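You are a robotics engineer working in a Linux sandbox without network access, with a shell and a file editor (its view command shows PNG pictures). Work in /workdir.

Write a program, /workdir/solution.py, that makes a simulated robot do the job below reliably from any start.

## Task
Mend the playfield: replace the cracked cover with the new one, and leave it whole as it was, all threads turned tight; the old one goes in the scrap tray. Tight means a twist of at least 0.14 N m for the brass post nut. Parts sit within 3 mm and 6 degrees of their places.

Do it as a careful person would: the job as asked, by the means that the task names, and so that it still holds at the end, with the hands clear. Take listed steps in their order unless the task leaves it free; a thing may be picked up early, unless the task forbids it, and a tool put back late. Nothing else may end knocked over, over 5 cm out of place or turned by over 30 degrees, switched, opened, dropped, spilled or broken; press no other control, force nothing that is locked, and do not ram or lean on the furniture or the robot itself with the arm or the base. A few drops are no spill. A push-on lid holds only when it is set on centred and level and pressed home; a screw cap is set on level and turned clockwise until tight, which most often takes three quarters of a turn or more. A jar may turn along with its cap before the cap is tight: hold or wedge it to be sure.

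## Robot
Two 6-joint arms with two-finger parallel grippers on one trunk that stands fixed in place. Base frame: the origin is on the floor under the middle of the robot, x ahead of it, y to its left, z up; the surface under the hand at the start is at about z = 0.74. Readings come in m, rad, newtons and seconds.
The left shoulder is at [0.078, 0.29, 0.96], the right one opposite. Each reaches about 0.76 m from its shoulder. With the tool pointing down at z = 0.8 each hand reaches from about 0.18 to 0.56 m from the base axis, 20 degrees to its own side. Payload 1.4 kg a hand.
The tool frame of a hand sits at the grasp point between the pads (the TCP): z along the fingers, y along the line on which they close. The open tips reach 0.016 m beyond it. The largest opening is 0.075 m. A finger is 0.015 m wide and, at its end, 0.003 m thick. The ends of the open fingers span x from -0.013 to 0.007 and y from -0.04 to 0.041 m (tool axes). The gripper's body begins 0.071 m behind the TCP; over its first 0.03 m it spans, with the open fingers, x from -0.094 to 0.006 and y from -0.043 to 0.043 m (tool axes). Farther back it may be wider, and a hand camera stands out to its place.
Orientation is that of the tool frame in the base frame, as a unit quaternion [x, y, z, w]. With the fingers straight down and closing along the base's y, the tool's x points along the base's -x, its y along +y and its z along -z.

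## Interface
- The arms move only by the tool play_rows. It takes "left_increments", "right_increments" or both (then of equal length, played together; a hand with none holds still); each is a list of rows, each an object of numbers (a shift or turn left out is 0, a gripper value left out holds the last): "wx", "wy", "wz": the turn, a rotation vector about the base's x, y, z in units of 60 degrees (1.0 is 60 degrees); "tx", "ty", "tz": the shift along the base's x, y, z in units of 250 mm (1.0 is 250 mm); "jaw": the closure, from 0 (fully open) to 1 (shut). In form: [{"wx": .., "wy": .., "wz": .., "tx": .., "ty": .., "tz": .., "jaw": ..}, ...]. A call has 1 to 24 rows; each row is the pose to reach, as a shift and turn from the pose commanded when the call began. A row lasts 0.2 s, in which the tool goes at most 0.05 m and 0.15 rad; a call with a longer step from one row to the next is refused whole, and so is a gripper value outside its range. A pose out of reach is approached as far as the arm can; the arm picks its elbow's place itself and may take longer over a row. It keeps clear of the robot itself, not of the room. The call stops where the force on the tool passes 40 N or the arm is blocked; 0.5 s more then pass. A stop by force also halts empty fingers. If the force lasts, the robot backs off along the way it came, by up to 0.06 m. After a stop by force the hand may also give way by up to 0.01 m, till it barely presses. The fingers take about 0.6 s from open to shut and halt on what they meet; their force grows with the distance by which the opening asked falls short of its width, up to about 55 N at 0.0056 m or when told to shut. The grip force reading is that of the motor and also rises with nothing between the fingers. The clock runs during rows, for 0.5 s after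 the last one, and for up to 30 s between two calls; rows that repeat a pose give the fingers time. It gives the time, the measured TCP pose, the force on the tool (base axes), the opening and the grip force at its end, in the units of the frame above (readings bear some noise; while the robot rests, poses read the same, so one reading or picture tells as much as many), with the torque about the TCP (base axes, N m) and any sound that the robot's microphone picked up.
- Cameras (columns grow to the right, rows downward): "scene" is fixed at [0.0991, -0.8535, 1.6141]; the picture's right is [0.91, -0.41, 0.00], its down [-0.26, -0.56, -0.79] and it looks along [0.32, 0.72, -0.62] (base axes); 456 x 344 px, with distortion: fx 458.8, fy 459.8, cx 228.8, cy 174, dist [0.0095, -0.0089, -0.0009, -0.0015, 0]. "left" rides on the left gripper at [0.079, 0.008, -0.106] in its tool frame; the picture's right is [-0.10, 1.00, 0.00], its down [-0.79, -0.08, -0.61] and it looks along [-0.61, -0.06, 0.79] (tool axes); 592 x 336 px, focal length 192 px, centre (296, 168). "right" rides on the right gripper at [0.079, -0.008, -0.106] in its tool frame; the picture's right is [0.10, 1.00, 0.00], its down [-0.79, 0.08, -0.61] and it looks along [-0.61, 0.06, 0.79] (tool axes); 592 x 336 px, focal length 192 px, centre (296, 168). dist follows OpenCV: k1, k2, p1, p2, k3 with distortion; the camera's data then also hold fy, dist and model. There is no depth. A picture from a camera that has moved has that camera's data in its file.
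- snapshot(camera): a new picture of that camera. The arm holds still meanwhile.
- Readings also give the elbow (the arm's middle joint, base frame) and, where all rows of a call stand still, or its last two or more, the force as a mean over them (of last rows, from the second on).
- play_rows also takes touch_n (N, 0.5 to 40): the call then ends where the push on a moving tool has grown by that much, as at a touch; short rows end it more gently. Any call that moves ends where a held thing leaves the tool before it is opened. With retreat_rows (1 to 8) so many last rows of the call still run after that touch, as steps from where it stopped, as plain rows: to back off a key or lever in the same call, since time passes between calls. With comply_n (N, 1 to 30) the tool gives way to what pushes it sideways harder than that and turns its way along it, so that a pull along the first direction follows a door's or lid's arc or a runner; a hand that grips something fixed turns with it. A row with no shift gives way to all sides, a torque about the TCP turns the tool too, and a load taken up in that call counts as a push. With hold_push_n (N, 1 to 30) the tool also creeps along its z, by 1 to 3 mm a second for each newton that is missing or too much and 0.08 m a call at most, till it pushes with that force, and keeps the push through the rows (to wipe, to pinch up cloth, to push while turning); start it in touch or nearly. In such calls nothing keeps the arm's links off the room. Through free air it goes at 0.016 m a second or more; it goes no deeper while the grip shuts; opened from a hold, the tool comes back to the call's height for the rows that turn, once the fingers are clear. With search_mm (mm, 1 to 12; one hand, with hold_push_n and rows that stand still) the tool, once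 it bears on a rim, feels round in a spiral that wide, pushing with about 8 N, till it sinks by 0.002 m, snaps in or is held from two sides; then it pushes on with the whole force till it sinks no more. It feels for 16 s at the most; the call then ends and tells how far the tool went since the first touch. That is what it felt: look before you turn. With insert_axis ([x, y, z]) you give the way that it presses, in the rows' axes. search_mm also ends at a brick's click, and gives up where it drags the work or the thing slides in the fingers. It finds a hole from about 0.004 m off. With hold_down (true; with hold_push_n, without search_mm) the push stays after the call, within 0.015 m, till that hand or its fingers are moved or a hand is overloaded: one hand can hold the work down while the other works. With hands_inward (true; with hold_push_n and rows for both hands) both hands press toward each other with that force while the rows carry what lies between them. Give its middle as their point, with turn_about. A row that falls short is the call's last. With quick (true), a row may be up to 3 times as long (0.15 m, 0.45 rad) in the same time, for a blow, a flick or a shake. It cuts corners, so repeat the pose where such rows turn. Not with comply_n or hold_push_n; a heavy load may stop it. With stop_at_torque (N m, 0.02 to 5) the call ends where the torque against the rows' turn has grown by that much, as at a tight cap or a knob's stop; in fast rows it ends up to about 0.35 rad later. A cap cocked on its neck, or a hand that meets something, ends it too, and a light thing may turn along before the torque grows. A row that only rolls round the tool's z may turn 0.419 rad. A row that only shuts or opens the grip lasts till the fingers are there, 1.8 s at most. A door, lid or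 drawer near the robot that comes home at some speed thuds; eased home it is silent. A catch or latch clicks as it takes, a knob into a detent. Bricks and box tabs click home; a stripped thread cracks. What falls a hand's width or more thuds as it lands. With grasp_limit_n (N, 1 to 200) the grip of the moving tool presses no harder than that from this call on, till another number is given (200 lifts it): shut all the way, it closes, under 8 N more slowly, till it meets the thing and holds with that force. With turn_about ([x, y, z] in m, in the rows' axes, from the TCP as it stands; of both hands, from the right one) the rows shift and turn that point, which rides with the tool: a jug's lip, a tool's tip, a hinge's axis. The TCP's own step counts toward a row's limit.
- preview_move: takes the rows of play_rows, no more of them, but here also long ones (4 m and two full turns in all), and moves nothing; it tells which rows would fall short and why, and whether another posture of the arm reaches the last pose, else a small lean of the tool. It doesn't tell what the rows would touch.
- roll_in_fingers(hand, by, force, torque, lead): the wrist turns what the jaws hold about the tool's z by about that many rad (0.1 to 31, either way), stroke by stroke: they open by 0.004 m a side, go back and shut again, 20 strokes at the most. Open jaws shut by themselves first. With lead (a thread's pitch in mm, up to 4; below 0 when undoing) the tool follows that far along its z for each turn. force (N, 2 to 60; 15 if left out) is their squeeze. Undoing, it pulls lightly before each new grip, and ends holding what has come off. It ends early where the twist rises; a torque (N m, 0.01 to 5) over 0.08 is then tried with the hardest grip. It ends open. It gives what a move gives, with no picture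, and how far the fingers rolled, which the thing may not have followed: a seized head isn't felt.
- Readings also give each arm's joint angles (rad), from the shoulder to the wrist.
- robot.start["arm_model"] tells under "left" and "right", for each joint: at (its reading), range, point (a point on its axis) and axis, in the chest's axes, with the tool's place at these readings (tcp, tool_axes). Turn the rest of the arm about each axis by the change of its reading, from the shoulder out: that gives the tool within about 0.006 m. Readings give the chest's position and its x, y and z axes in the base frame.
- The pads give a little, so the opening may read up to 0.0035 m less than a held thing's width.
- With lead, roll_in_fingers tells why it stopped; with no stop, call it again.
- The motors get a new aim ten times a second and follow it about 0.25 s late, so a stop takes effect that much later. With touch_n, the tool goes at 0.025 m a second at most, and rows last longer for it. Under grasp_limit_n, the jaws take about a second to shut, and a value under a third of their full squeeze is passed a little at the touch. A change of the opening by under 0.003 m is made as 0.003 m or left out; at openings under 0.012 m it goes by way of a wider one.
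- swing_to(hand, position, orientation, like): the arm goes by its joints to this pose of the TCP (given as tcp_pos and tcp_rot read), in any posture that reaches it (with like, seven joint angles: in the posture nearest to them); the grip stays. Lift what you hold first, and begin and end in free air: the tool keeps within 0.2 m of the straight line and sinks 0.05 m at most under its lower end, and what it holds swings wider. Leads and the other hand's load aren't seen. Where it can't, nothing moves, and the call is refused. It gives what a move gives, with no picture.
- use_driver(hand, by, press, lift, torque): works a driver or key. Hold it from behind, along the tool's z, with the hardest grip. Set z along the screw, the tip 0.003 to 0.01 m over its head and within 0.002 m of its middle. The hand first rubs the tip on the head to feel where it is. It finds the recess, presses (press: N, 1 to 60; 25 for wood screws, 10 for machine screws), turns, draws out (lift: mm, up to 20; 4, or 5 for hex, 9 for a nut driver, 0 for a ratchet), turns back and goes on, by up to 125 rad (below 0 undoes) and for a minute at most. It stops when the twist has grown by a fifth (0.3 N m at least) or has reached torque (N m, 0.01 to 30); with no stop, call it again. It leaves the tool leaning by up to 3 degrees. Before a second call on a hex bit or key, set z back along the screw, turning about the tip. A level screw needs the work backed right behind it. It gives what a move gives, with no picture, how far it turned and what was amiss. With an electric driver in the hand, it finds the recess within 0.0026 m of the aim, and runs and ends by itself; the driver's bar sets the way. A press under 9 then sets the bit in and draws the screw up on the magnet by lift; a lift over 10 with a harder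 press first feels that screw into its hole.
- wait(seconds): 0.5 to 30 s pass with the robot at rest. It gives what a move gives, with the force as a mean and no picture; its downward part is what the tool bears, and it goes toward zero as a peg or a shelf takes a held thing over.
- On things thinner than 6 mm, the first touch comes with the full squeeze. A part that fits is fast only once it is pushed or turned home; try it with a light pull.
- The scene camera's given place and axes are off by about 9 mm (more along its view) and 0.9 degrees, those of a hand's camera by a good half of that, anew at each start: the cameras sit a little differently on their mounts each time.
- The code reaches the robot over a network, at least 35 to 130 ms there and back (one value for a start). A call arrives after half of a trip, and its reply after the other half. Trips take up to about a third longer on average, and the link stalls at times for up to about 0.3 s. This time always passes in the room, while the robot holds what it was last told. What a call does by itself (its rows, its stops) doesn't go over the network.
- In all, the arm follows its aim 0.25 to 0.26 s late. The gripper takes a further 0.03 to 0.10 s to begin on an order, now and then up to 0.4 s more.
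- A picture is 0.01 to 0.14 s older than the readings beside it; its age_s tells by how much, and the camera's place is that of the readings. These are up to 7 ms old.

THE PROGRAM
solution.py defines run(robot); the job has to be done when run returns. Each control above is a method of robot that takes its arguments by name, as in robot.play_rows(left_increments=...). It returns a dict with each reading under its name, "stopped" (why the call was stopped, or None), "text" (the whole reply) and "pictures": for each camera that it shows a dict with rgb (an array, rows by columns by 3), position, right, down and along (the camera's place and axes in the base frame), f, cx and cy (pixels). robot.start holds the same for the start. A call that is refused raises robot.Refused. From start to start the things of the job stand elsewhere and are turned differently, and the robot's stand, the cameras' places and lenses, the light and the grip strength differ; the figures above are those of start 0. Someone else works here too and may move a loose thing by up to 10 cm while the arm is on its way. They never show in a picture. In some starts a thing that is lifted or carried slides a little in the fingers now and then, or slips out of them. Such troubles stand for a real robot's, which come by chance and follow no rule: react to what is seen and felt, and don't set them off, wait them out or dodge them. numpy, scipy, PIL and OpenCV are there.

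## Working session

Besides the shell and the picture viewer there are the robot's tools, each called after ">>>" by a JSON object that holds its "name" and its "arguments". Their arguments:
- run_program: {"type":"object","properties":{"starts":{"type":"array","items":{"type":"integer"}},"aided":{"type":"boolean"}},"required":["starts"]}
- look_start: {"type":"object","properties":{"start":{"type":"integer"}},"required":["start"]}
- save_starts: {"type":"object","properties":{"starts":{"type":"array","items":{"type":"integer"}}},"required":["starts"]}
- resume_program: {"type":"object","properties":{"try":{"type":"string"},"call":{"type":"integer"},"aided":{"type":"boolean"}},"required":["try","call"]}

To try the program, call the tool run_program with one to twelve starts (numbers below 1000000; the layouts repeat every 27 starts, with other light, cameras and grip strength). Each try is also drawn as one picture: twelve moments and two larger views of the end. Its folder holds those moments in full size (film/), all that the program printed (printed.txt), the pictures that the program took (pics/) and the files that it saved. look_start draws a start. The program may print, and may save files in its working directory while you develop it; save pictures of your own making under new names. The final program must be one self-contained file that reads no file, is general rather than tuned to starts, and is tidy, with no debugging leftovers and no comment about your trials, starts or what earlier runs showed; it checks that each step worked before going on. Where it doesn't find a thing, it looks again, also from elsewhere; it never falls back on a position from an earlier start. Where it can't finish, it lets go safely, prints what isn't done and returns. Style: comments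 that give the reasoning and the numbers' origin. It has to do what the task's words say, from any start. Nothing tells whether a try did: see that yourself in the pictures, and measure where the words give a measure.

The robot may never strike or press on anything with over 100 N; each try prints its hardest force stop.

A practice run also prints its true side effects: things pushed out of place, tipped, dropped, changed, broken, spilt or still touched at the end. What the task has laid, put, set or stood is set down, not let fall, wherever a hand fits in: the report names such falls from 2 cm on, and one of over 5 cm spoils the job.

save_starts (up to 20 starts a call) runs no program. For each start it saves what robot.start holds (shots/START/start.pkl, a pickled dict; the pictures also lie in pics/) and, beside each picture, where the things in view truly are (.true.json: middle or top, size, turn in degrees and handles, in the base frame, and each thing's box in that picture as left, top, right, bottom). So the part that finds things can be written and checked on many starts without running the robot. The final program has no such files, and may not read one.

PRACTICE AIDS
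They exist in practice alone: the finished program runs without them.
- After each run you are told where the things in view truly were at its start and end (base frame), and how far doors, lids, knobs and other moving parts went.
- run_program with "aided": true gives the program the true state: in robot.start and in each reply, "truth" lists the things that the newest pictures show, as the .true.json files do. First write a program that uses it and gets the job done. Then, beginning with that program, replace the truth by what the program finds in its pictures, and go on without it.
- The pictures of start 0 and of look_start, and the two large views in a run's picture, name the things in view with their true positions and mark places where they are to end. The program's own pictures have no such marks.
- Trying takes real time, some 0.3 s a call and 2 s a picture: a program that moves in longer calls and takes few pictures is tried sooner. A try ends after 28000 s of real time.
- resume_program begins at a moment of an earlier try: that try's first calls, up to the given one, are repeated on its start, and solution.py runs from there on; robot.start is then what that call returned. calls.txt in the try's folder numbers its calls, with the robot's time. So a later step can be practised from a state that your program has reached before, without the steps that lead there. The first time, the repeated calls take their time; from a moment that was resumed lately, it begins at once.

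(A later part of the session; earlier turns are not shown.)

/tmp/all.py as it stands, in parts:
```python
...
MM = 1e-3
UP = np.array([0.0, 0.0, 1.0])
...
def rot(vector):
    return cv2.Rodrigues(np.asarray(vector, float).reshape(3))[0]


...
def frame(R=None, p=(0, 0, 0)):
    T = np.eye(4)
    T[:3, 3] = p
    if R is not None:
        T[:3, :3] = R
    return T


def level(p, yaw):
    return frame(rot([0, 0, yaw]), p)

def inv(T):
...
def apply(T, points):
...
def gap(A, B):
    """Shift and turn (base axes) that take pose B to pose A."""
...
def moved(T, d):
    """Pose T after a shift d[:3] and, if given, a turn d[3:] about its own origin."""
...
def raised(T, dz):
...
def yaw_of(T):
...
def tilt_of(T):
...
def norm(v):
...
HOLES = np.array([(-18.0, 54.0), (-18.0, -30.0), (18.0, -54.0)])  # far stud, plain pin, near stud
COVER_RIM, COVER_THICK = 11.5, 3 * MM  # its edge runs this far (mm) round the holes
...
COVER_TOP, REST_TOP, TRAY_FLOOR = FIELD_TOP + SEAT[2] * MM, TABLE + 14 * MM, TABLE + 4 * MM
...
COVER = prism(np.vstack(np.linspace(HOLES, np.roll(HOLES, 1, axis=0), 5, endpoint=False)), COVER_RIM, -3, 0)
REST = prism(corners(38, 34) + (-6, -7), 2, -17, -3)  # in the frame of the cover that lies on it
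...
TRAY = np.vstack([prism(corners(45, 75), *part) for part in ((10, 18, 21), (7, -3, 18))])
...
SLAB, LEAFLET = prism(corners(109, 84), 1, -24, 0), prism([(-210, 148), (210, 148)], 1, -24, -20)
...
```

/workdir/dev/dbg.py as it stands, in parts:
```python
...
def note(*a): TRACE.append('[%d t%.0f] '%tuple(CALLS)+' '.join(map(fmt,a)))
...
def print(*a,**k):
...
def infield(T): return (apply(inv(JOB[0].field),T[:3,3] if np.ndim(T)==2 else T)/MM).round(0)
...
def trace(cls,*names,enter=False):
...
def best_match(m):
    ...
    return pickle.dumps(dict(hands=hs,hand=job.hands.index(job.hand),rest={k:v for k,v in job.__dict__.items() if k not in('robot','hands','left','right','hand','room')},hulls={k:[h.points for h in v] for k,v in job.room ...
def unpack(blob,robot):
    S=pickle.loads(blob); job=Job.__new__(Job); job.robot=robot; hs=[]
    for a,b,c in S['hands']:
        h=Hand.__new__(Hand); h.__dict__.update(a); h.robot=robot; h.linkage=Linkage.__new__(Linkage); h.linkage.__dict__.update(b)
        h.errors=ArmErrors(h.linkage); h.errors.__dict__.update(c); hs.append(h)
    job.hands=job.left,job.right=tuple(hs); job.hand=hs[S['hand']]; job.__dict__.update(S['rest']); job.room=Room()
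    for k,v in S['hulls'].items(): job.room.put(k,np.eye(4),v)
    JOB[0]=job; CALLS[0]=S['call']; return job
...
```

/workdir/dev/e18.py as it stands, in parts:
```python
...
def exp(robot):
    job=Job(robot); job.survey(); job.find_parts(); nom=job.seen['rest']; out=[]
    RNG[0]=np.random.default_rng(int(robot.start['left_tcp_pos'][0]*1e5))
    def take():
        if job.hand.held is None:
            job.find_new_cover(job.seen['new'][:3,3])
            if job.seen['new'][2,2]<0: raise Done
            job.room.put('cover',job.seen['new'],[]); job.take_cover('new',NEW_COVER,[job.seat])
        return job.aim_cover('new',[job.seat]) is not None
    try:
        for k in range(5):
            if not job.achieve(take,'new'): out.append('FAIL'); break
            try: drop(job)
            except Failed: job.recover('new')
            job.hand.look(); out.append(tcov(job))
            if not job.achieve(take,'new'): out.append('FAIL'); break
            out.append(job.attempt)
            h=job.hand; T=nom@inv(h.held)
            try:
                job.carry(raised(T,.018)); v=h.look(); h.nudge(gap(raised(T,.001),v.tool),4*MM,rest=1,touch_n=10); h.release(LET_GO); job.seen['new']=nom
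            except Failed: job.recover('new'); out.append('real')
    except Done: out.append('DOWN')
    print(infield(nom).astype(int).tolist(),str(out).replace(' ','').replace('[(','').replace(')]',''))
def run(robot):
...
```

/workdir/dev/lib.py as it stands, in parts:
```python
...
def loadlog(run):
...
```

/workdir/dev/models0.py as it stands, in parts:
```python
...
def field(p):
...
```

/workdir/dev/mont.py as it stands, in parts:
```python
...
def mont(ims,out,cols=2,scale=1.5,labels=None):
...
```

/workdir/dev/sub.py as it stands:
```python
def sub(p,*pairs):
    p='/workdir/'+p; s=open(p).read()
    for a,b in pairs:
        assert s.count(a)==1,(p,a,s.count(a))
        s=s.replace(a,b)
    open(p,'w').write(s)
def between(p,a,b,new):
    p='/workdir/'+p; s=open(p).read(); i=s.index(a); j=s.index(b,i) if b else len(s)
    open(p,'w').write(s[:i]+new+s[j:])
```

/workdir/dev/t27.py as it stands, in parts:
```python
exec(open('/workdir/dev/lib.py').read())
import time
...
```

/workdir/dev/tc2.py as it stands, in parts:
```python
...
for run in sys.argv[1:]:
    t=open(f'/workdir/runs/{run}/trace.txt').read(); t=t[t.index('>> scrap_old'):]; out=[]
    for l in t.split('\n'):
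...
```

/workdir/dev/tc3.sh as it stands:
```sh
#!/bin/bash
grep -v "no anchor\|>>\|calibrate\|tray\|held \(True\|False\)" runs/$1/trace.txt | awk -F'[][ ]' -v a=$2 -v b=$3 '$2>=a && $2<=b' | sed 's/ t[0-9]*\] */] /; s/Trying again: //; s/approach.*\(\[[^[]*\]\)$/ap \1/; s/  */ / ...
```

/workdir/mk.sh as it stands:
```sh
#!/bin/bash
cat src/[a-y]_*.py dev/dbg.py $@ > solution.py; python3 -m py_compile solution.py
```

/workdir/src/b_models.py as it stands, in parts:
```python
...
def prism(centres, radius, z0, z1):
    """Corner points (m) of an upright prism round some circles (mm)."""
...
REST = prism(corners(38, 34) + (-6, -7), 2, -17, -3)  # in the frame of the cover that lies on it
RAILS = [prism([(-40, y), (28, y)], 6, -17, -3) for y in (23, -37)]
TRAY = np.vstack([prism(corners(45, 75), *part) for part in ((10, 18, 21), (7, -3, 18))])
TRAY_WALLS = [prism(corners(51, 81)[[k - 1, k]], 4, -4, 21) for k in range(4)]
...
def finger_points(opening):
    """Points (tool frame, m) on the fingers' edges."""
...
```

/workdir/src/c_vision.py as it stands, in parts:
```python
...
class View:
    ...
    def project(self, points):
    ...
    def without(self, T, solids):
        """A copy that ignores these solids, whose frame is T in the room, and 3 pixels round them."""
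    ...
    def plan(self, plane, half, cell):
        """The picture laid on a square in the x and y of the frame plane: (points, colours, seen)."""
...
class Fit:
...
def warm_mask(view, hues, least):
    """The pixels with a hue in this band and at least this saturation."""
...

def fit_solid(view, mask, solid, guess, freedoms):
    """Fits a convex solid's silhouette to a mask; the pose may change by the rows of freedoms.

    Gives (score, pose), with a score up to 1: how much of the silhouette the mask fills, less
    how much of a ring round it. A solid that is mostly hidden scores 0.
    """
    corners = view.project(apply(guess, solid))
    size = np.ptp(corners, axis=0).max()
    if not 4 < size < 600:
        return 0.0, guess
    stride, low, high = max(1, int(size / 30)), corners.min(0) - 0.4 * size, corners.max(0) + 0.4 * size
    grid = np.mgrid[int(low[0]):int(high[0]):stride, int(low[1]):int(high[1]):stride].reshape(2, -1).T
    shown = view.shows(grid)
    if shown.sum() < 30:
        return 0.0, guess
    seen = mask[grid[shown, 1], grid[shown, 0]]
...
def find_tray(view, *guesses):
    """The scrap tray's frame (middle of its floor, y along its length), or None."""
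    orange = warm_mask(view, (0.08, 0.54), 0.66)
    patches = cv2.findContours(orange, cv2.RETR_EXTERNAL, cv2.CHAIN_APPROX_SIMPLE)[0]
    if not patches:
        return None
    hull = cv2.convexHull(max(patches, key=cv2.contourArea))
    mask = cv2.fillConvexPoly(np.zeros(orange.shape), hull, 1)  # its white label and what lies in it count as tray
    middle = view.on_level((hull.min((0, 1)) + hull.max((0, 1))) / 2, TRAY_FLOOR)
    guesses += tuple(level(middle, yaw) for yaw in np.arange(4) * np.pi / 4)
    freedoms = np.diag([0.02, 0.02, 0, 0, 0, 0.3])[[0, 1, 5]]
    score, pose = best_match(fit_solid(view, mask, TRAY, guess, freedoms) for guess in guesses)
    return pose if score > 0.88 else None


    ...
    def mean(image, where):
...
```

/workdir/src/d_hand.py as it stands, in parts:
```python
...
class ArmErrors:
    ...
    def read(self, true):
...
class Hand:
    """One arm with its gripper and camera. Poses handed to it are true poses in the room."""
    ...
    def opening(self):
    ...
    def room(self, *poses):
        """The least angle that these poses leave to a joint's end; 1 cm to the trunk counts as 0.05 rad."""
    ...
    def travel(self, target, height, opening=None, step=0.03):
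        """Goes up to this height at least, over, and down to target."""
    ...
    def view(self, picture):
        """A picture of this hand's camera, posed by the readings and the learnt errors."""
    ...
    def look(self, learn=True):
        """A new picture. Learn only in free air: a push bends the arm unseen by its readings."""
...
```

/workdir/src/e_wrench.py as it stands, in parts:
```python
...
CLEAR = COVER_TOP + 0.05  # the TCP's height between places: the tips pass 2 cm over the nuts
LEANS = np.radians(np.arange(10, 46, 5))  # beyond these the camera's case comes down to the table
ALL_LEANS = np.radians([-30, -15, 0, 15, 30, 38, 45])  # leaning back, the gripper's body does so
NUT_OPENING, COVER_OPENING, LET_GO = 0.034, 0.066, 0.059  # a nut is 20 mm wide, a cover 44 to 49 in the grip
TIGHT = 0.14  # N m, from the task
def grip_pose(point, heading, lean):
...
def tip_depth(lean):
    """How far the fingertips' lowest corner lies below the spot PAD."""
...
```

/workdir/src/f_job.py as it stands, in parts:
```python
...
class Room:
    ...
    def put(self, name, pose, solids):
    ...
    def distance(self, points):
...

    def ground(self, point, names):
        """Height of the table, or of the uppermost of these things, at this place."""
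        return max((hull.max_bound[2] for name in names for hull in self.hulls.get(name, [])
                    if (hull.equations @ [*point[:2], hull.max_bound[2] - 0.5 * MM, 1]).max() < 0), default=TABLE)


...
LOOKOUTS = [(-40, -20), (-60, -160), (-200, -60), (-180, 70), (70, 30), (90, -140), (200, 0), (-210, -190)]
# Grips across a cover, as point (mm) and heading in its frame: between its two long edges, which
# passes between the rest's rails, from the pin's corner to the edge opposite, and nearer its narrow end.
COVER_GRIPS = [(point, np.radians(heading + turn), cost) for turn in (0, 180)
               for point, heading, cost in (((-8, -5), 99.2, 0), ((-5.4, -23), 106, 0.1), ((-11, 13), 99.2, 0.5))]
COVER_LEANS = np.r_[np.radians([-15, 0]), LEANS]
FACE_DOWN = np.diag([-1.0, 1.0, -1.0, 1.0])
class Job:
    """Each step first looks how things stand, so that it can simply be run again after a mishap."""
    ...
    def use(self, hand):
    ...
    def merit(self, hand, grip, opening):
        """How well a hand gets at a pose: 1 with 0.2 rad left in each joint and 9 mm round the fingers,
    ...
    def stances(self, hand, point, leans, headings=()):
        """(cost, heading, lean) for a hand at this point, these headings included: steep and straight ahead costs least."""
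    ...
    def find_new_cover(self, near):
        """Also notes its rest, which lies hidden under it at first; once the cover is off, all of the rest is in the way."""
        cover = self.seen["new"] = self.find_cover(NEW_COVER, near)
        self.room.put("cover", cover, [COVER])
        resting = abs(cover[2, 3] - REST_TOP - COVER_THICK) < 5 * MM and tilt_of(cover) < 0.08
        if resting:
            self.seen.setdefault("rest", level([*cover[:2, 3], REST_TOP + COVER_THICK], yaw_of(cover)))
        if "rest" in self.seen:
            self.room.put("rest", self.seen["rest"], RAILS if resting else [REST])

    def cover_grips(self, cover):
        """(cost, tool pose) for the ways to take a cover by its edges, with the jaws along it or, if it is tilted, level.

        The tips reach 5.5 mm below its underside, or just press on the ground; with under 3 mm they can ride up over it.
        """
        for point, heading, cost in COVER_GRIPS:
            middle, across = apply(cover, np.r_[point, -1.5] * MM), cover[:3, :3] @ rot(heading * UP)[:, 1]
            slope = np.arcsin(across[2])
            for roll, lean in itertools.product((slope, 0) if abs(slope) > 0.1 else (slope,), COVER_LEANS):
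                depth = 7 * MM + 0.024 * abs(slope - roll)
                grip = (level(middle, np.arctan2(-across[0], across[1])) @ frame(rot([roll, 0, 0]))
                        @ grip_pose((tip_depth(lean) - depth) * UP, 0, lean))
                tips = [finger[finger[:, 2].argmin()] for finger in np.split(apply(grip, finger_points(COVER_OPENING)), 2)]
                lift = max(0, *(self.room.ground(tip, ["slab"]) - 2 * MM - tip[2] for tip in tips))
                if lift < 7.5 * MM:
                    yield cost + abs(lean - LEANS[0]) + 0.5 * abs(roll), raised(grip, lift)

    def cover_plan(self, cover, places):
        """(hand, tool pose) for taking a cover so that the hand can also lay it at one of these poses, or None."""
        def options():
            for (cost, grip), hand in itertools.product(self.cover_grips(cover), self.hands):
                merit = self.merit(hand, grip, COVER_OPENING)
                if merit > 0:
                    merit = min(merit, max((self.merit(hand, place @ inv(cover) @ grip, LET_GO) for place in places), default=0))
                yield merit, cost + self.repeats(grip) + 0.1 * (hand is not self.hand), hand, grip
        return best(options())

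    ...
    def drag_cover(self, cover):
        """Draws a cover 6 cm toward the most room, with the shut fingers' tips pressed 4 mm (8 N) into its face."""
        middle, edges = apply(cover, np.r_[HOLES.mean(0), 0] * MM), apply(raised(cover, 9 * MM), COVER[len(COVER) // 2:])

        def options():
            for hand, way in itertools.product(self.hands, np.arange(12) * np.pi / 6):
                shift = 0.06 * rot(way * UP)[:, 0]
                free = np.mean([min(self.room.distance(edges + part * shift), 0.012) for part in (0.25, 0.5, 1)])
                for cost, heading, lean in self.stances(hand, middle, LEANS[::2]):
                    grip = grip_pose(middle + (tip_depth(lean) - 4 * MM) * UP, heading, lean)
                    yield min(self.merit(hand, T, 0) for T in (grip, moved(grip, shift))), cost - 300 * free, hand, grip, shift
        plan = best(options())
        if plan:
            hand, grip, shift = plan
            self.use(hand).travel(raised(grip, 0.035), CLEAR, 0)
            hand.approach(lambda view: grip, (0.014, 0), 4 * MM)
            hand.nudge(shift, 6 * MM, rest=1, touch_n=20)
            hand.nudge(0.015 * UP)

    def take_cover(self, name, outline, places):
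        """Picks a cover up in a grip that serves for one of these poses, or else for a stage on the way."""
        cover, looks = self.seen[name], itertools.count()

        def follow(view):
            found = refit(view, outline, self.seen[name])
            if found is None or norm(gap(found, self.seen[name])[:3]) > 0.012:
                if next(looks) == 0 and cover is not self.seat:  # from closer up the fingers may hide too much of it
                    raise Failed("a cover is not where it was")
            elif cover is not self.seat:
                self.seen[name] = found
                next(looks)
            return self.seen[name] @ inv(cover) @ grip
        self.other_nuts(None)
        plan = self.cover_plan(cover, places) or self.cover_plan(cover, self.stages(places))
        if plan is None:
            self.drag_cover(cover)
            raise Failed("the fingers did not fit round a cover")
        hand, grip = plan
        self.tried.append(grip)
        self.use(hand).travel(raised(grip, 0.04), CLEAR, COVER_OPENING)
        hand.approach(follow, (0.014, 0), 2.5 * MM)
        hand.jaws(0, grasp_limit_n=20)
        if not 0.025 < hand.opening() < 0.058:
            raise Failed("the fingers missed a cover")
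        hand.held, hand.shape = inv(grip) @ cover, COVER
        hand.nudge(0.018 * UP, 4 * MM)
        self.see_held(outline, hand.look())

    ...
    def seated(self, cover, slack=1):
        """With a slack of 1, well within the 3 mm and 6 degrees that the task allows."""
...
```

View /workdir/v/a.png

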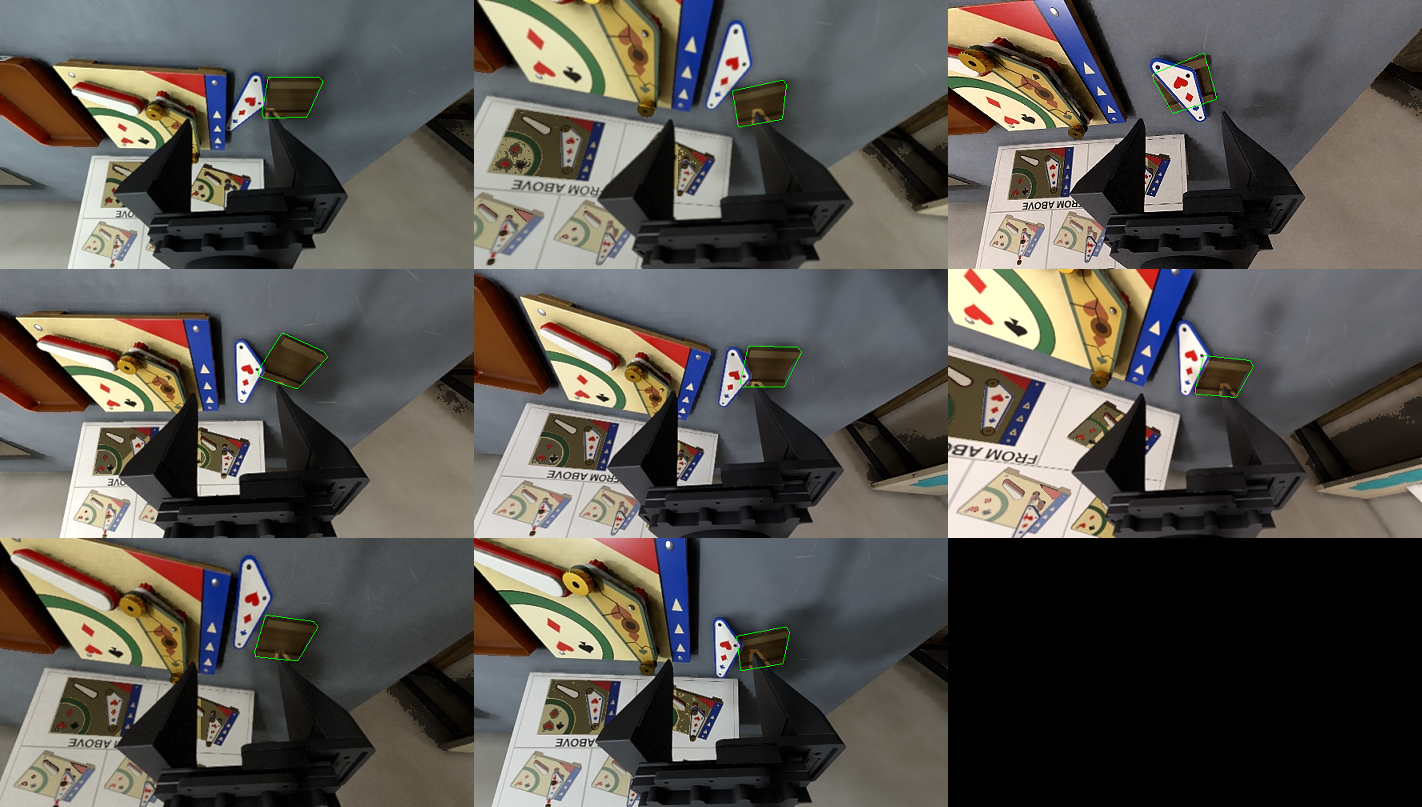

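```bash
cd /workdir; dev/tc3.sh 032_start337 0 75 | cut -c1-1200; python3 dev/show.py 032_start337 3 1.0 - 23 39 47 50 53 55 57 59 61
```

```text
[14] ap [-0.5 0. -0.3];[17] take_cover left lean 15 held [-3.7 -9. 8.5] w 0.044;[18] DROP [-161. 29. 24.];[33] ap [ 0.8 -0.2 -4.9];[35] ** the fingers did not fit round a cover;[47] ap [-0.2 1.8 -5.9];[50] take_cover left lean 11 held [13.9 -9.1 5.3] w 0.015;[51] !! play_rows ['ed in row 3 (left hand): the held thing left the tool; the commanded pose is now;
```

View /workdir/v/a.png

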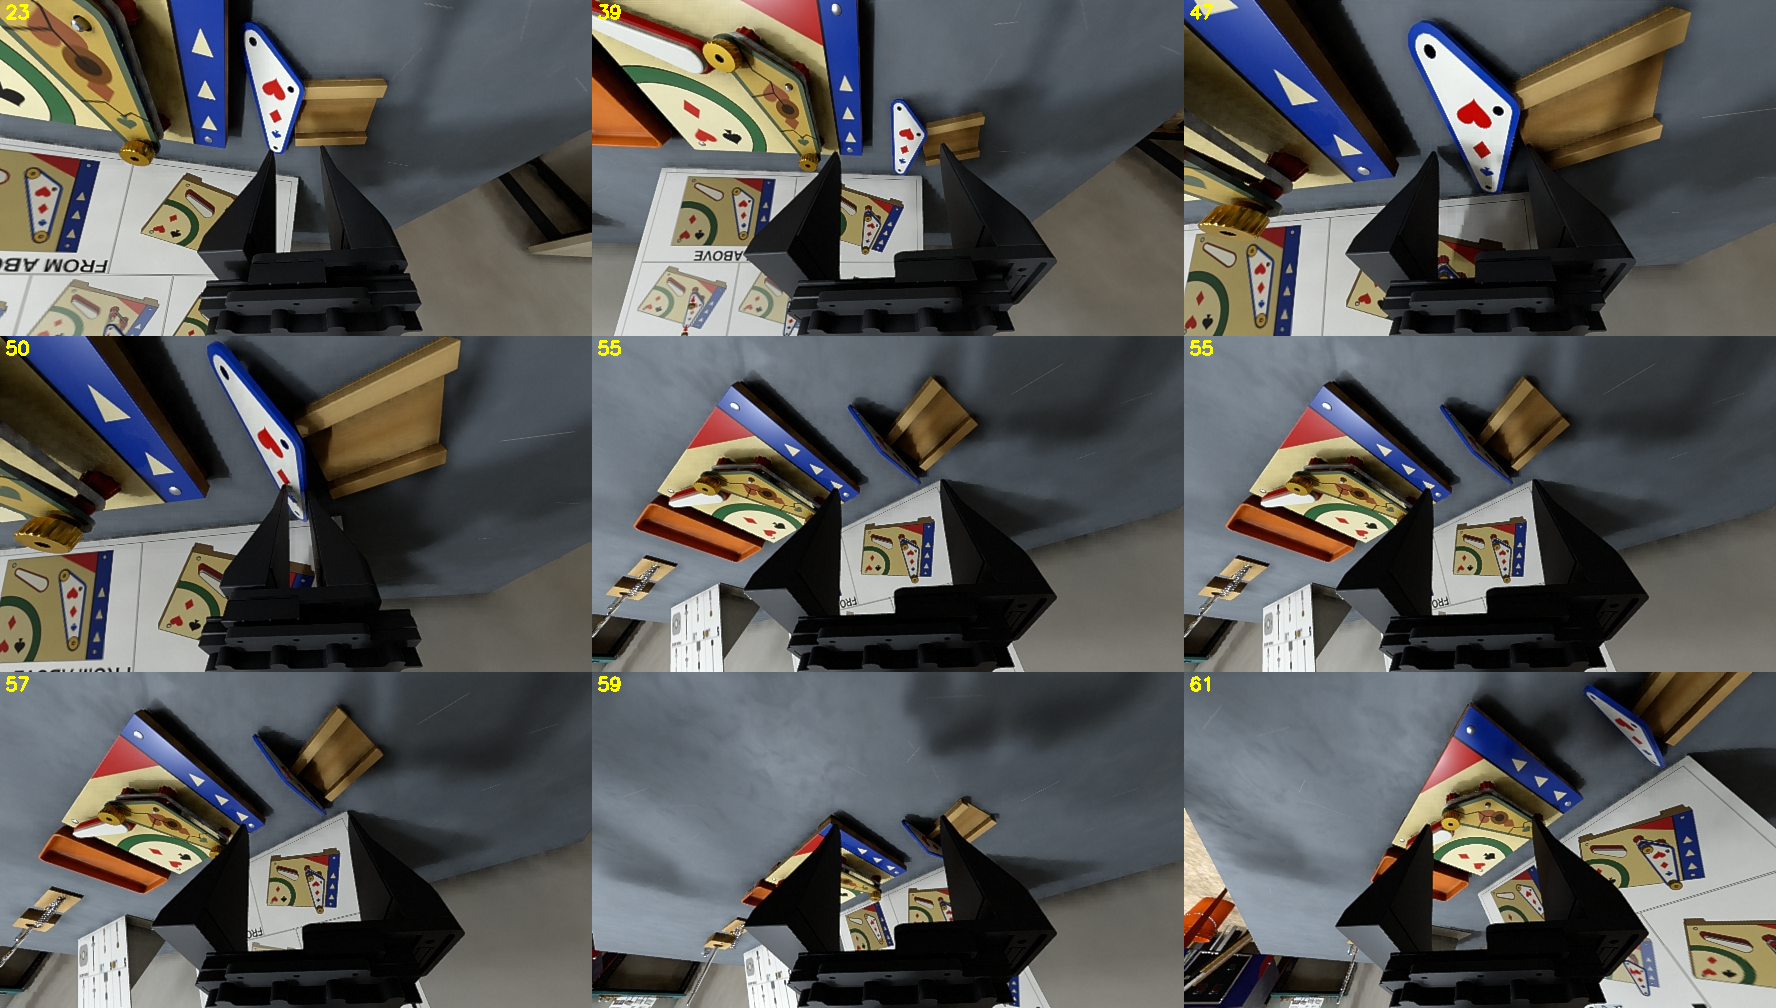

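```bash
cd /workdir; cat > /tmp/ed.py <<'E'
exec(open('/workdir/dev/sub.py').read())
sub('src/c_vision.py',
('''def fit_solid(view, mask, solid, guess, freedoms):
    """Fits a convex solid's silhouette to a mask; the pose may change by the rows of freedoms.
''','''def fit_solid(view, mask, solid, guess):
    """Fits a convex solid's silhouette to a mask, by sliding and turning it on the table.
'''),
('''    corners = view.project(apply(guess, solid))
    size =''','''    freedoms = np.diag([0.02, 0.02, 0, 0, 0, 0.3])[[0, 1, 5]]  # a unit step in x, y and yaw
    corners = view.project(apply(guess, solid))
    size ='''),
('''    freedoms = np.diag([0.02, 0.02, 0, 0, 0, 0.3])[[0, 1, 5]]
    score, pose = best_match(fit_solid(view, mask, TRAY, guess, freedoms) for guess in guesses)
    return pose if score > 0.88 else None
''','''    score, pose = best_match(fit_solid(view, mask, TRAY, guess) for guess in guesses)
    return pose if score > 0.88 else None


def find_rest(view, guess):
    """The pose of the new cover's bare wooden rest, if it shows within some 4 cm of the guess, or None."""
    wood = warm_mask(view, (0.3, 0.8), 0.3)
    score, pose = fit_solid(view, wood, REST, fit_solid(view, wood, REST, guess)[1])
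    return pose if score > 0.8 else None
'''))
sub('src/f_job.py',
('''    def ground(self, point, names):''','''    def clearance(self, points):
        """The distance on the level to the things that reach up to these points; below 0 where they overlap."""
        walls = [hull.equations[abs(hull.equations[:, 2]) < 0.9]
                 for hulls in self.hulls.values() for hull in hulls if hull.max_bound[2] > points[:, 2].min()]
        return min((points @ wall[:, :3].T + wall[:, 3]).max(1).min() for wall in walls)

    def ground(self, point, names):'''),
('''            self.seen.setdefault("rest", level([*cover[:2, 3], REST_TOP + COVER_THICK], yaw_of(cover)))
        if "rest" in self.seen:
''','''            self.seen.setdefault("rest", level([*cover[:2, 3], REST_TOP + COVER_THICK], yaw_of(cover)))
        elif "rest" in self.seen and not self.seated(cover):  # the rest is light, and a falling cover may have shifted it
            rest = find_rest(self.hand.look().without(self.field, [SLAB]).without(cover, [COVER]), self.seen["rest"])
            self.seen["rest"] = self.seen["rest"] if rest is None else rest
        if "rest" in self.seen:
'''),
('''        """Draws a cover 6 cm toward the most room, with the shut fingers' tips pressed 4 mm (8 N) into its face."""
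        middle, edges = apply(cover, np.r_[HOLES.mean(0), 0] * MM), apply(raised(cover, 9 * MM), COVER[len(COVER) // 2:])
''','''        """Draws a cover 7 cm toward the most room, with the shut fingers' tips pressed 4 mm (8 N) into its face."""
        middle, edges = apply(cover, np.r_[HOLES.mean(0), 0] * MM), apply(raised(cover, 4 * MM), COVER[len(COVER) // 2:])
'''),
('''            for hand, way in itertools.product(self.hands, np.arange(12) * np.pi / 6):
                shift = 0.06 * rot(way * UP)[:, 0]
                free = np.mean([min(self.room.distance(edges + part * shift), 0.012) for part in (0.25, 0.5, 1)])
                for cost, heading, lean in self.stances(hand, middle, LEANS[::2]):
                    grip = grip_pose(middle + (tip_depth(lean) - 4 * MM) * UP, heading, lean)
                    yield min(self.merit(hand, T, 0) for T in (grip, moved(grip, shift))), cost - 300 * free, hand, grip, shift
''','''            for hand, shift in itertools.product(self.hands, sorted(shifts, key=freedom)[-4:]):
                gain = 300 * freedom(shift)
                for cost, heading, lean in self.stances(hand, middle, LEANS[::2]):
                    grip = grip_pose(middle + (tip_depth(lean) - 4 * MM) * UP, heading, lean)
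                    yield min(self.merit(hand, T, 0) for T in (grip, moved(grip, shift))), cost - gain, hand, grip, shift
'''),
('''COVER[len(COVER) // 2:])

        def options():''','''COVER[len(COVER) // 2:])
        shifts = [0.07 * rot(way * UP)[:, 0] for way in np.arange(24) * np.pi / 12]

        def freedom(shift):  # 15 mm is room enough for a finger
            return np.mean([min(self.room.clearance(edges + part * shift), 0.015) for part in (0.2, 0.4, 0.7, 1)])

        def options():'''))
sub('dev/e18.py',("h=job.hand; T=nom@inv(h.held)","h=job.hand; nom=job.seen['rest']; T=nom@inv(h.held)"))
E
python3 /tmp/ed.py; cat >> dev/dbg.py <<'E'
_nu=Hand.nudge
def _dr(s,cover,_f=Job.drag_cover):
    def nu(h,d,*a,**k):
        if k.get('touch_n')==20: note('   DRAG',infield(cover),(s.field[:3,:3].T@d/MM).round(0)[:2],h.side)
        return _nu(h,d,*a,**k)
    Hand.nudge=nu
    try: _f(s,cover)
    finally: Hand.nudge=_nu
Job.drag_cover=_dr
E
cat > dev/t28.py <<'E'
# offline: drag plans for the states in a run
exec(open('/workdir/dev/lib.py').read())
src=open('/workdir/dev/dbg.py').read(); exec(src[src.index('def unpack'):src.index('_ach=')]); JOB=[0]; CALLS=[0]
class Stop(Exception): pass
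import time
for run,calls in (('032_start324',[23]),('032_start330',[23,259]),('032_start331',[23,192]),('032_start337',[23])):
    S=pickle.load(open(f'runs/{run}/states.pkl','rb')); L=loadlog(run)
    for c in calls:
        k=min(k for k in S if k>c); job=unpack(S[k],None); l=min((l for l in L if l['call']>=c+1),key=lambda l:l['call'])
        cover=job.seen['new']
        r=find_rest(l['view'].without(job.field,[SLAB]).without(cover,[COVER]),job.seen['rest'])
        if r is not None: job.room.put('rest',r,[REST])
        def b(o,_b=best):
            p=_b(o); print(run,c,r is not None,(apply(inv(job.field),cover[:3,3])/MM).round(),p and (p[0].side,(job.field[:3,:3].T@p[2]/MM).round())); raise Stop
        _best=best; best=b; t=time.time()
        try: job.drag_cover(cover)
        except Stop: pass
        best=_best; print('  %.1fs'%(time.time()-t))
E
python3 dev/t28.py
```

```text
032_start324 23 True [-123.  -46.  -21.] ('left', array([-5., 70.,  0.]))
  1.6s
032_start330 23 True [-146.  -15.  -18.] ('left', array([-4., 70.,  0.]))
  1.6s
032_start330 259 True [-182.  -28.  -22.] ('left', array([ 39., -58.,   0.]))
  1.7s
032_start331 23 True [-125.  -59.  -19.] ('left', array([-23.,  66.,   0.]))
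  1.3s
032_start331 192 True [-142.  -68.  -23.] ('left', array([ 39., -58.,   0.]))
  1.3s
032_start337 23 True [-146.   36.  -18.] ('left', array([  5., -70.,   0.]))
  1.7s
```

```bash
cd /workdir; cat > dev/t29.py <<'E'
# plan view of dropped covers with the re-found rest
exec(open('/workdir/dev/lib.py').read())
src=open('/workdir/dev/dbg.py').read(); exec(src[src.index('def unpack'):src.index('_ach=')]); JOB=[0]; CALLS=[0]
ims=[];lab=[]
for s in (324,325,327,330,331,334,336,337):
    run=f'032_start{s}'; L=loadlog(run)
    l=[l for l in L if l['call']>18 and l['held'] is None][0]
    pts,col,seen=l['view'].plan(l['field']@frame(None,[-.17,-.01,-.02]),.12,.6*MM)
    ims.append(np.ascontiguousarray((col*seen[...,None])[::-1,:,::-1]).astype(np.uint8)); lab.append(s)
mont(ims,'/workdir/v/a.png',4,1.0,lab)
E
python3 dev/t29.py
```

```text
(no output)
```

View /workdir/v/a.png

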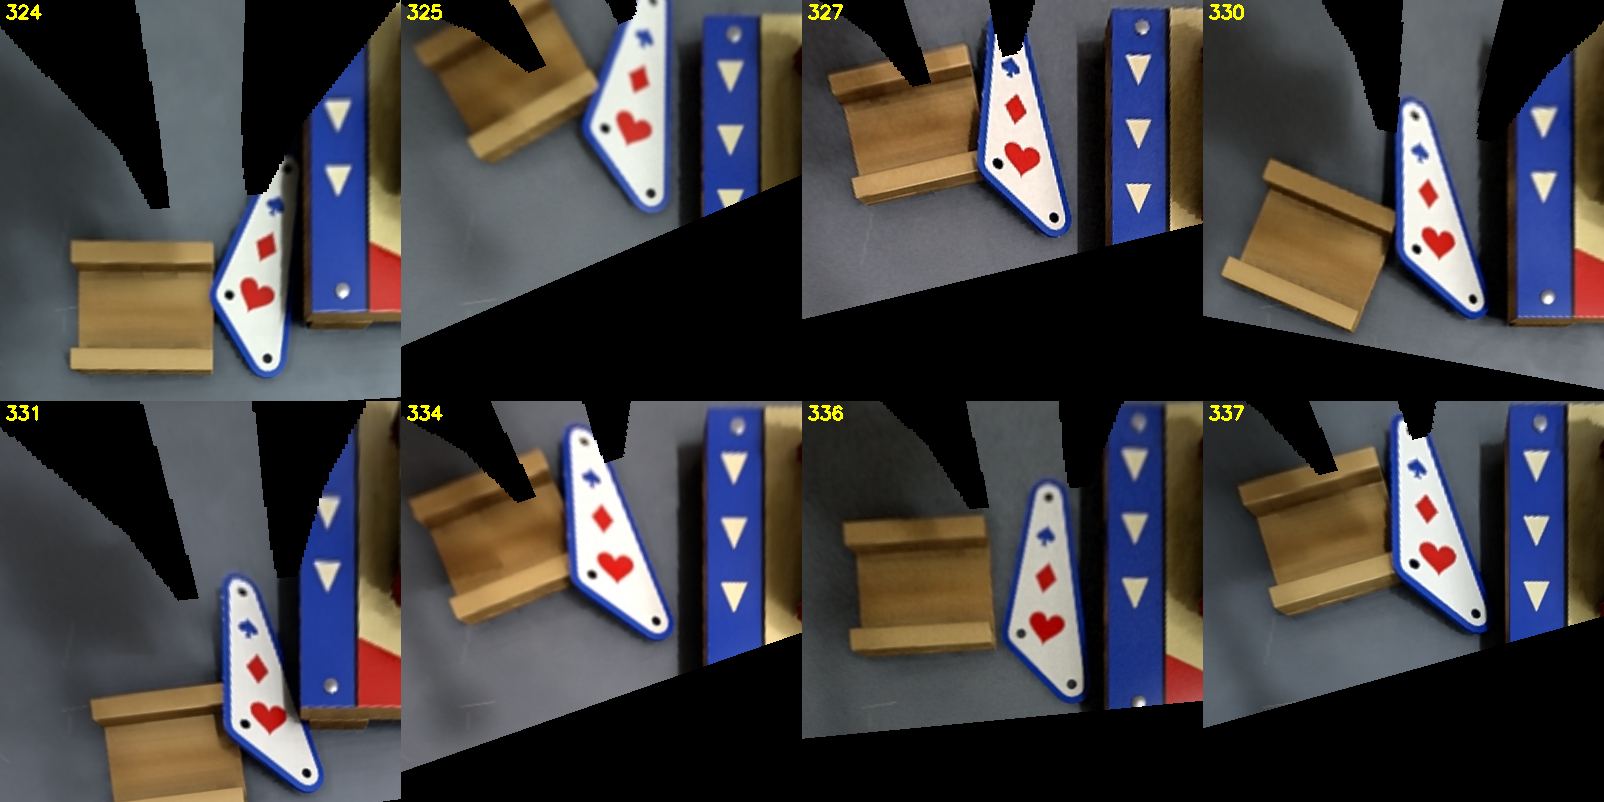

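```bash
cd /workdir; cat > /tmp/ed.py <<'E'
exec(open('/workdir/dev/sub.py').read())
sub('src/b_models.py',
('''RAILS = [prism([(-40, y), (28, y)], 6, -17, -3) for y in (23, -37)]
''','''RAILS = [prism(corners(39, 5) + (-6, y), 1, -17, -3) for y in (23, -37)]
PLATE = prism(corners(39, 35) + (-6, -7), 1, -17, -13)  # what joins them
'''))
sub('src/e_wrench.py',
('''NUT_OPENING, COVER_OPENING, LET_GO = 0.034, 0.066, 0.059''','''NUT_OPENING, LET_GO = 0.034, 0.059'''))
sub('src/f_job.py',
('''# Grips across a cover, as point (mm) and heading in its frame: between its two long edges, which
# passes between the rest's rails, from the pin's corner to the edge opposite, and nearer its narrow end.
COVER_GRIPS = [(point, np.radians(heading + turn), cost) for turn in (0, 180)
               for point, heading, cost in (((-8, -5), 99.2, 0), ((-5.4, -23), 106, 0.1), ((-11, 13), 99.2, 0.5))]
''','''# Grips across a cover, as point (mm) and heading in its frame, opening (mm) and cost: between its two long
# edges, which passes between the rest's rails; from the pin's corner to the edge opposite; and, for
# tight corners, with just 6 mm to spare on each side and ever nearer its narrow end.
COVER_GRIPS = [((-8, -5), 99.2, 66, 0), ((-5.4, -23), 106, 66, 0.1),
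               ((-8, -5), 99.2, 57, 0.4), ((-11, 13), 99.2, 51, 0.5), ((-14, 31), 99.2, 45, 0.7)]
'''),
('''RAILS if resting else [REST])''','''RAILS if resting else [*RAILS, PLATE])'''),
('''        """(cost, tool pose) for the ways''','''        """(cost, tool pose, opening) for the ways'''),
('''        for point, heading, cost in COVER_GRIPS:
            middle, across = apply(cover, np.r_[point, -1.5] * MM), cover[:3, :3] @ rot(heading * UP)[:, 1]
''','''        for (point, heading, opening, cost), turn in itertools.product(COVER_GRIPS, (0, 180)):
            middle, across = apply(cover, np.r_[point, -1.5] * MM), cover[:3, :3] @ rot(np.radians(heading + turn) * UP)[:, 1]
'''),
('''finger_points(COVER_OPENING)), 2)]
                lift = max(0, *(self.room.ground(tip, ["slab"]) - 2 * MM - tip[2] for tip in tips))''','''finger_points(opening * MM)), 2)]
                lift = max(0, *(self.room.ground(tip, ["slab", "rest"]) - 2 * MM - tip[2] for tip in tips))'''),
('''0.5 * abs(roll), raised(grip, lift)''','''0.5 * abs(roll), raised(grip, lift), opening * MM'''),
('''        """(hand, tool pose) for taking a cover so''','''        """(hand, tool pose, opening) for taking a cover so'''),
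('''            for (cost, grip), hand in itertools.product(self.cover_grips(cover), self.hands):
                merit = self.merit(hand, grip, COVER_OPENING)''','''            for (cost, grip, opening), hand in itertools.product(self.cover_grips(cover), self.hands):
                merit = self.merit(hand, grip, opening)'''),
('''(hand is not self.hand), hand, grip
        return best(options())''','''(hand is not self.hand), hand, grip, opening
        return best(options())'''),
('''        hand, grip = plan
        self.tried.append(grip)
        self.use(hand).travel(raised(grip, 0.04), CLEAR, COVER_OPENING)''','''        hand, grip, opening = plan
        self.tried.append(grip)
        self.use(hand).travel(raised(grip, 0.04), CLEAR, opening)'''),
('Draws a cover 7 cm','Draws a cover 4 cm'),('[0.07 * rot(way','[0.04 * rot(way'),('(0.2, 0.4, 0.7, 1)','(0.3, 0.6, 1)'))
E
python3 /tmp/ed.py; grep -n "COVER_OPENING" src/*.py dev/dbg.py dev/e18.py
cat > dev/t30.py <<'E'
exec(open('/workdir/dev/lib.py').read())
src=open('/workdir/dev/dbg.py').read(); exec(src[src.index('def unpack'):src.index('_ach=')]); JOB=[0]; CALLS=[0]
import re,time
for s in (324,325,327,330,331,334,336,337):
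    run=f'032_start{s}'; L=loadlog(run); S=pickle.load(open(f'runs/{run}/states.pkl','rb')); out=[]
    for c in map(int,re.findall(r'\[(\d+) t\d+\] DROP',open(f'runs/{run}/trace.txt').read())):
        ls=[l for l in L if l['call']>c+5 and l['held'] is None]
        if len(ls)<2: continue
        job=unpack(S[min(k for k in S if k>c)],None); l=ls[0]; cover=ls[1]['seen']['new']
        r=find_rest(l['view'].without(job.field,[SLAB]).without(cover,[COVER]),job.seen['rest'])
        job.room.put('rest',job.seen['rest'] if r is None else r,[*RAILS,PLATE]); job.room.put('cover',cover,[]); job.tried=[]
        p=job.cover_plan(cover,[job.seat])
        if p:
            g=inv(cover)@p[1]; tips=[apply(inv(cover),f)[:,2].min()/MM for f in np.split(apply(p[1],finger_points(p[2]-.012)),2)]
        out.append('t%.0f%s '%(np.degrees(tilt_of(cover)),'' if r is not None else '?')+(('o%.0f r%.0f m%.1f tips%.0f,%.0f'%(p[2]/MM,np.degrees(np.arcsin(p[1][2,1])),job.merit(p[0],p[1],p[2]),*tips)) if p else '-'))
    print(s,' | '.join(out))
E
python3 dev/t30.py
```

```text
324 t4 -
325 t18 o45 r0 m0.7 tips-6,-17 | t20 o66 r20 m0.8 tips-3,-3 | t17 o51 r17 m1.0 tips-4,-4 | t21 o66 r21 m0.5 tips-2,-2 | t3 o66 r-3 m0.1 tips-3,-3
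327 t21 o51 r21 m0.7 tips-2,-2 | t1 o45 r1 m0.8 tips-4,-4 | t17 o45 r0 m1.0 tips-4,-14 | t18 o51 r17 m0.9 tips-2,-2 | t21 o51 r20 m0.8 tips-2,-2
330 t20 o45 r0 m1.0 tips-4,-16 | t1 o66 r-1 m0.6 tips-4,-4 | t1 o66 r-1 m0.4 tips-4,-4 | t5 o66 r5 m0.5 tips-4,-4 | t0 -
331 t22 - | t0 - | t1 o45 r-1 m0.3 tips-3,-3 | t1 -
334 t21 o66 r20 m0.6 tips-2,-2 | t20 o66 r20 m1.0 tips-2,-2 | t2 o66 r-2 m0.0 tips-4,-4 | t17 o66 r17 m0.7 tips-2,-2 | t16 o51 r16 m0.9 tips-4,-4
336 t2 o45 r-2 m0.5 tips-4,-4 | t2 o45 r-2 m0.5 tips-4,-4 | t2 o45 r-2 m0.1 tips-4,-4 | t1 - | t15 o57 r15 m0.3 tips-3,-3
337 t20 o57 r20 m0.1 tips-2,-2
```

```bash
cd /workdir; cat > /tmp/ed.py <<'E'
exec(open('/workdir/dev/sub.py').read())
sub('src/f_job.py',
('''itertools.product((slope, 0) if abs(slope) > 0.1''','''itertools.product((slope / 2, 0) if abs(slope) > 0.1'''),
('''with the jaws along it or, if it is tilted, level.

        The tips reach 5.5 mm below its underside, or just press on the ground; with under 3 mm they can ride up over it.
''','''also where it lies propped up.

        The tips reach 5.5 mm below its underside, or just press on the ground; with under 3 mm they can ride up over it.
        The jaws follow a slope by half at most, or the ground under the lower finger would lift the upper one off.
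'''))
sub('dev/e18.py',("            job.find_new_cover(job.seen['new'][:3,3])\n","            try: job.find_new_cover(job.seen['new'][:3,3])\n            except Failed: out.append('NF'); raise Done\n"),
("            out.append(job.attempt)\n","            out.append(job.attempt); out.append('w%.0f'%(job.hand.opening()/MM)); out.append('r%.0f'%(norm(gap(job.seen['rest'],nom)[:2])/MM))\n"),
(".replace(')]',''))",".replace(')]','').replace(\"'\",''))"))
E
python3 /tmp/ed.py; python3 dev/t30.py; ./mk.sh dev/e18.py
```

```text
324 t4 -
325 t18 o45 r0 m0.7 tips-6,-17 | t20 o51 r10 m0.6 tips-5,-12 | t17 o66 r0 m0.2 tips-0,-16 | t21 o66 r11 m0.4 tips-4,-14 | t3 o66 r-3 m0.1 tips-3,-3
327 t21 o66 r10 m0.6 tips-1,-11 | t1 o45 r1 m0.8 tips-4,-4 | t17 o45 r0 m1.0 tips-4,-14 | t18 o66 r9 m0.2 tips-2,-10 | t21 o66 r10 m0.6 tips-2,-11
330 t20 o45 r10 m1.0 tips-4,-9 | t1 o66 r-1 m0.6 tips-4,-4 | t1 o66 r-1 m0.4 tips-4,-4 | t5 o66 r5 m0.5 tips-4,-4 | t0 -
331 t22 - | t0 - | t1 o45 r-1 m0.3 tips-3,-3 | t1 -
334 t21 o51 r10 m0.6 tips-5,-12 | t20 o66 r10 m0.6 tips-3,-13 | t2 o66 r-2 m0.0 tips-4,-4 | t17 o66 r8 m0.6 tips-3,-11 | t16 o51 r8 m0.6 tips-5,-10
336 t2 o45 r-2 m0.5 tips-4,-4 | t2 o45 r-2 m0.5 tips-4,-4 | t2 o45 r-2 m0.1 tips-4,-4 | t1 - | t15 o66 r7 m0.3 tips-3,-10
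337 t20 o51 r10 m0.6 tips-3,-10
```

>>> {"name": "run_program", "arguments": {"starts": [337], "aided": true}}

```text
start 337: the program ran to its end; ended at 395 s after 188 calls; force stops 0; side effects: none; picture: runs/033_start337/film.png
truly, at the start (base frame, m): new cover middle [0.489, 0.161, 0.755], turned -62.0 degrees; brass post nut middle [0.543, 0.013, 0.803], turned -78.0 degrees; brass post nut middle [0.445, -0.044, 0.803], turned -78.0 degrees; cracked cover middle [0.494, -0.015, 0.794], turned -78.0 degrees; scrap top [0.535, -0.247, 0.744], turned -78.0 degrees; cover rest middle [0.48, 0.163, 0.747], turned -62.0 degrees; scrap tray middle [0.535, -0.247, 0.752], turned -78.0 degrees
truly, at the end (base frame, m): new cover middle [0.484, 0.172, 0.755], turned -62.0 degrees; brass post nut middle [0.543, 0.013, 0.803], turned -78.0 degrees; brass post nut middle [0.445, -0.044, 0.803], turned -78.0 degrees; cracked cover middle [0.494, -0.015, 0.794], turned -78.0 degrees; scrap top [0.535, -0.247, 0.744], turned -78.0 degrees; cover rest middle [0.475, 0.175, 0.747], turned -61.0 degrees; playfield leaflet middle [0.734, -0.002, 0.873], turned -78.0 degrees; long shooter spring middle [0.573, -0.504, 0.784], turned -78.0 degrees; spring peg block middle [0.583, -0.553, 0.75], turned -78.0 degrees; brass shooter collar middle [0.593, -0.602, 0.755], turned -78.0 degrees; scrap tray middle [0.535, -0.247, 0.752], turned -78.0 degrees; shooter rod middle [0.621, -0.739, 0.841], turned -78.0 degrees
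[188] [-221, 34, -7] [[-142,30,-19],20,0,w37,r2,[-149,35,-19],21,0,w43,r7,[-148,34,-19],19,0,w37,r1,[-161,31,-18],23,0,w43,r5,[-159,35,-18],21,0,w43,r0]
```

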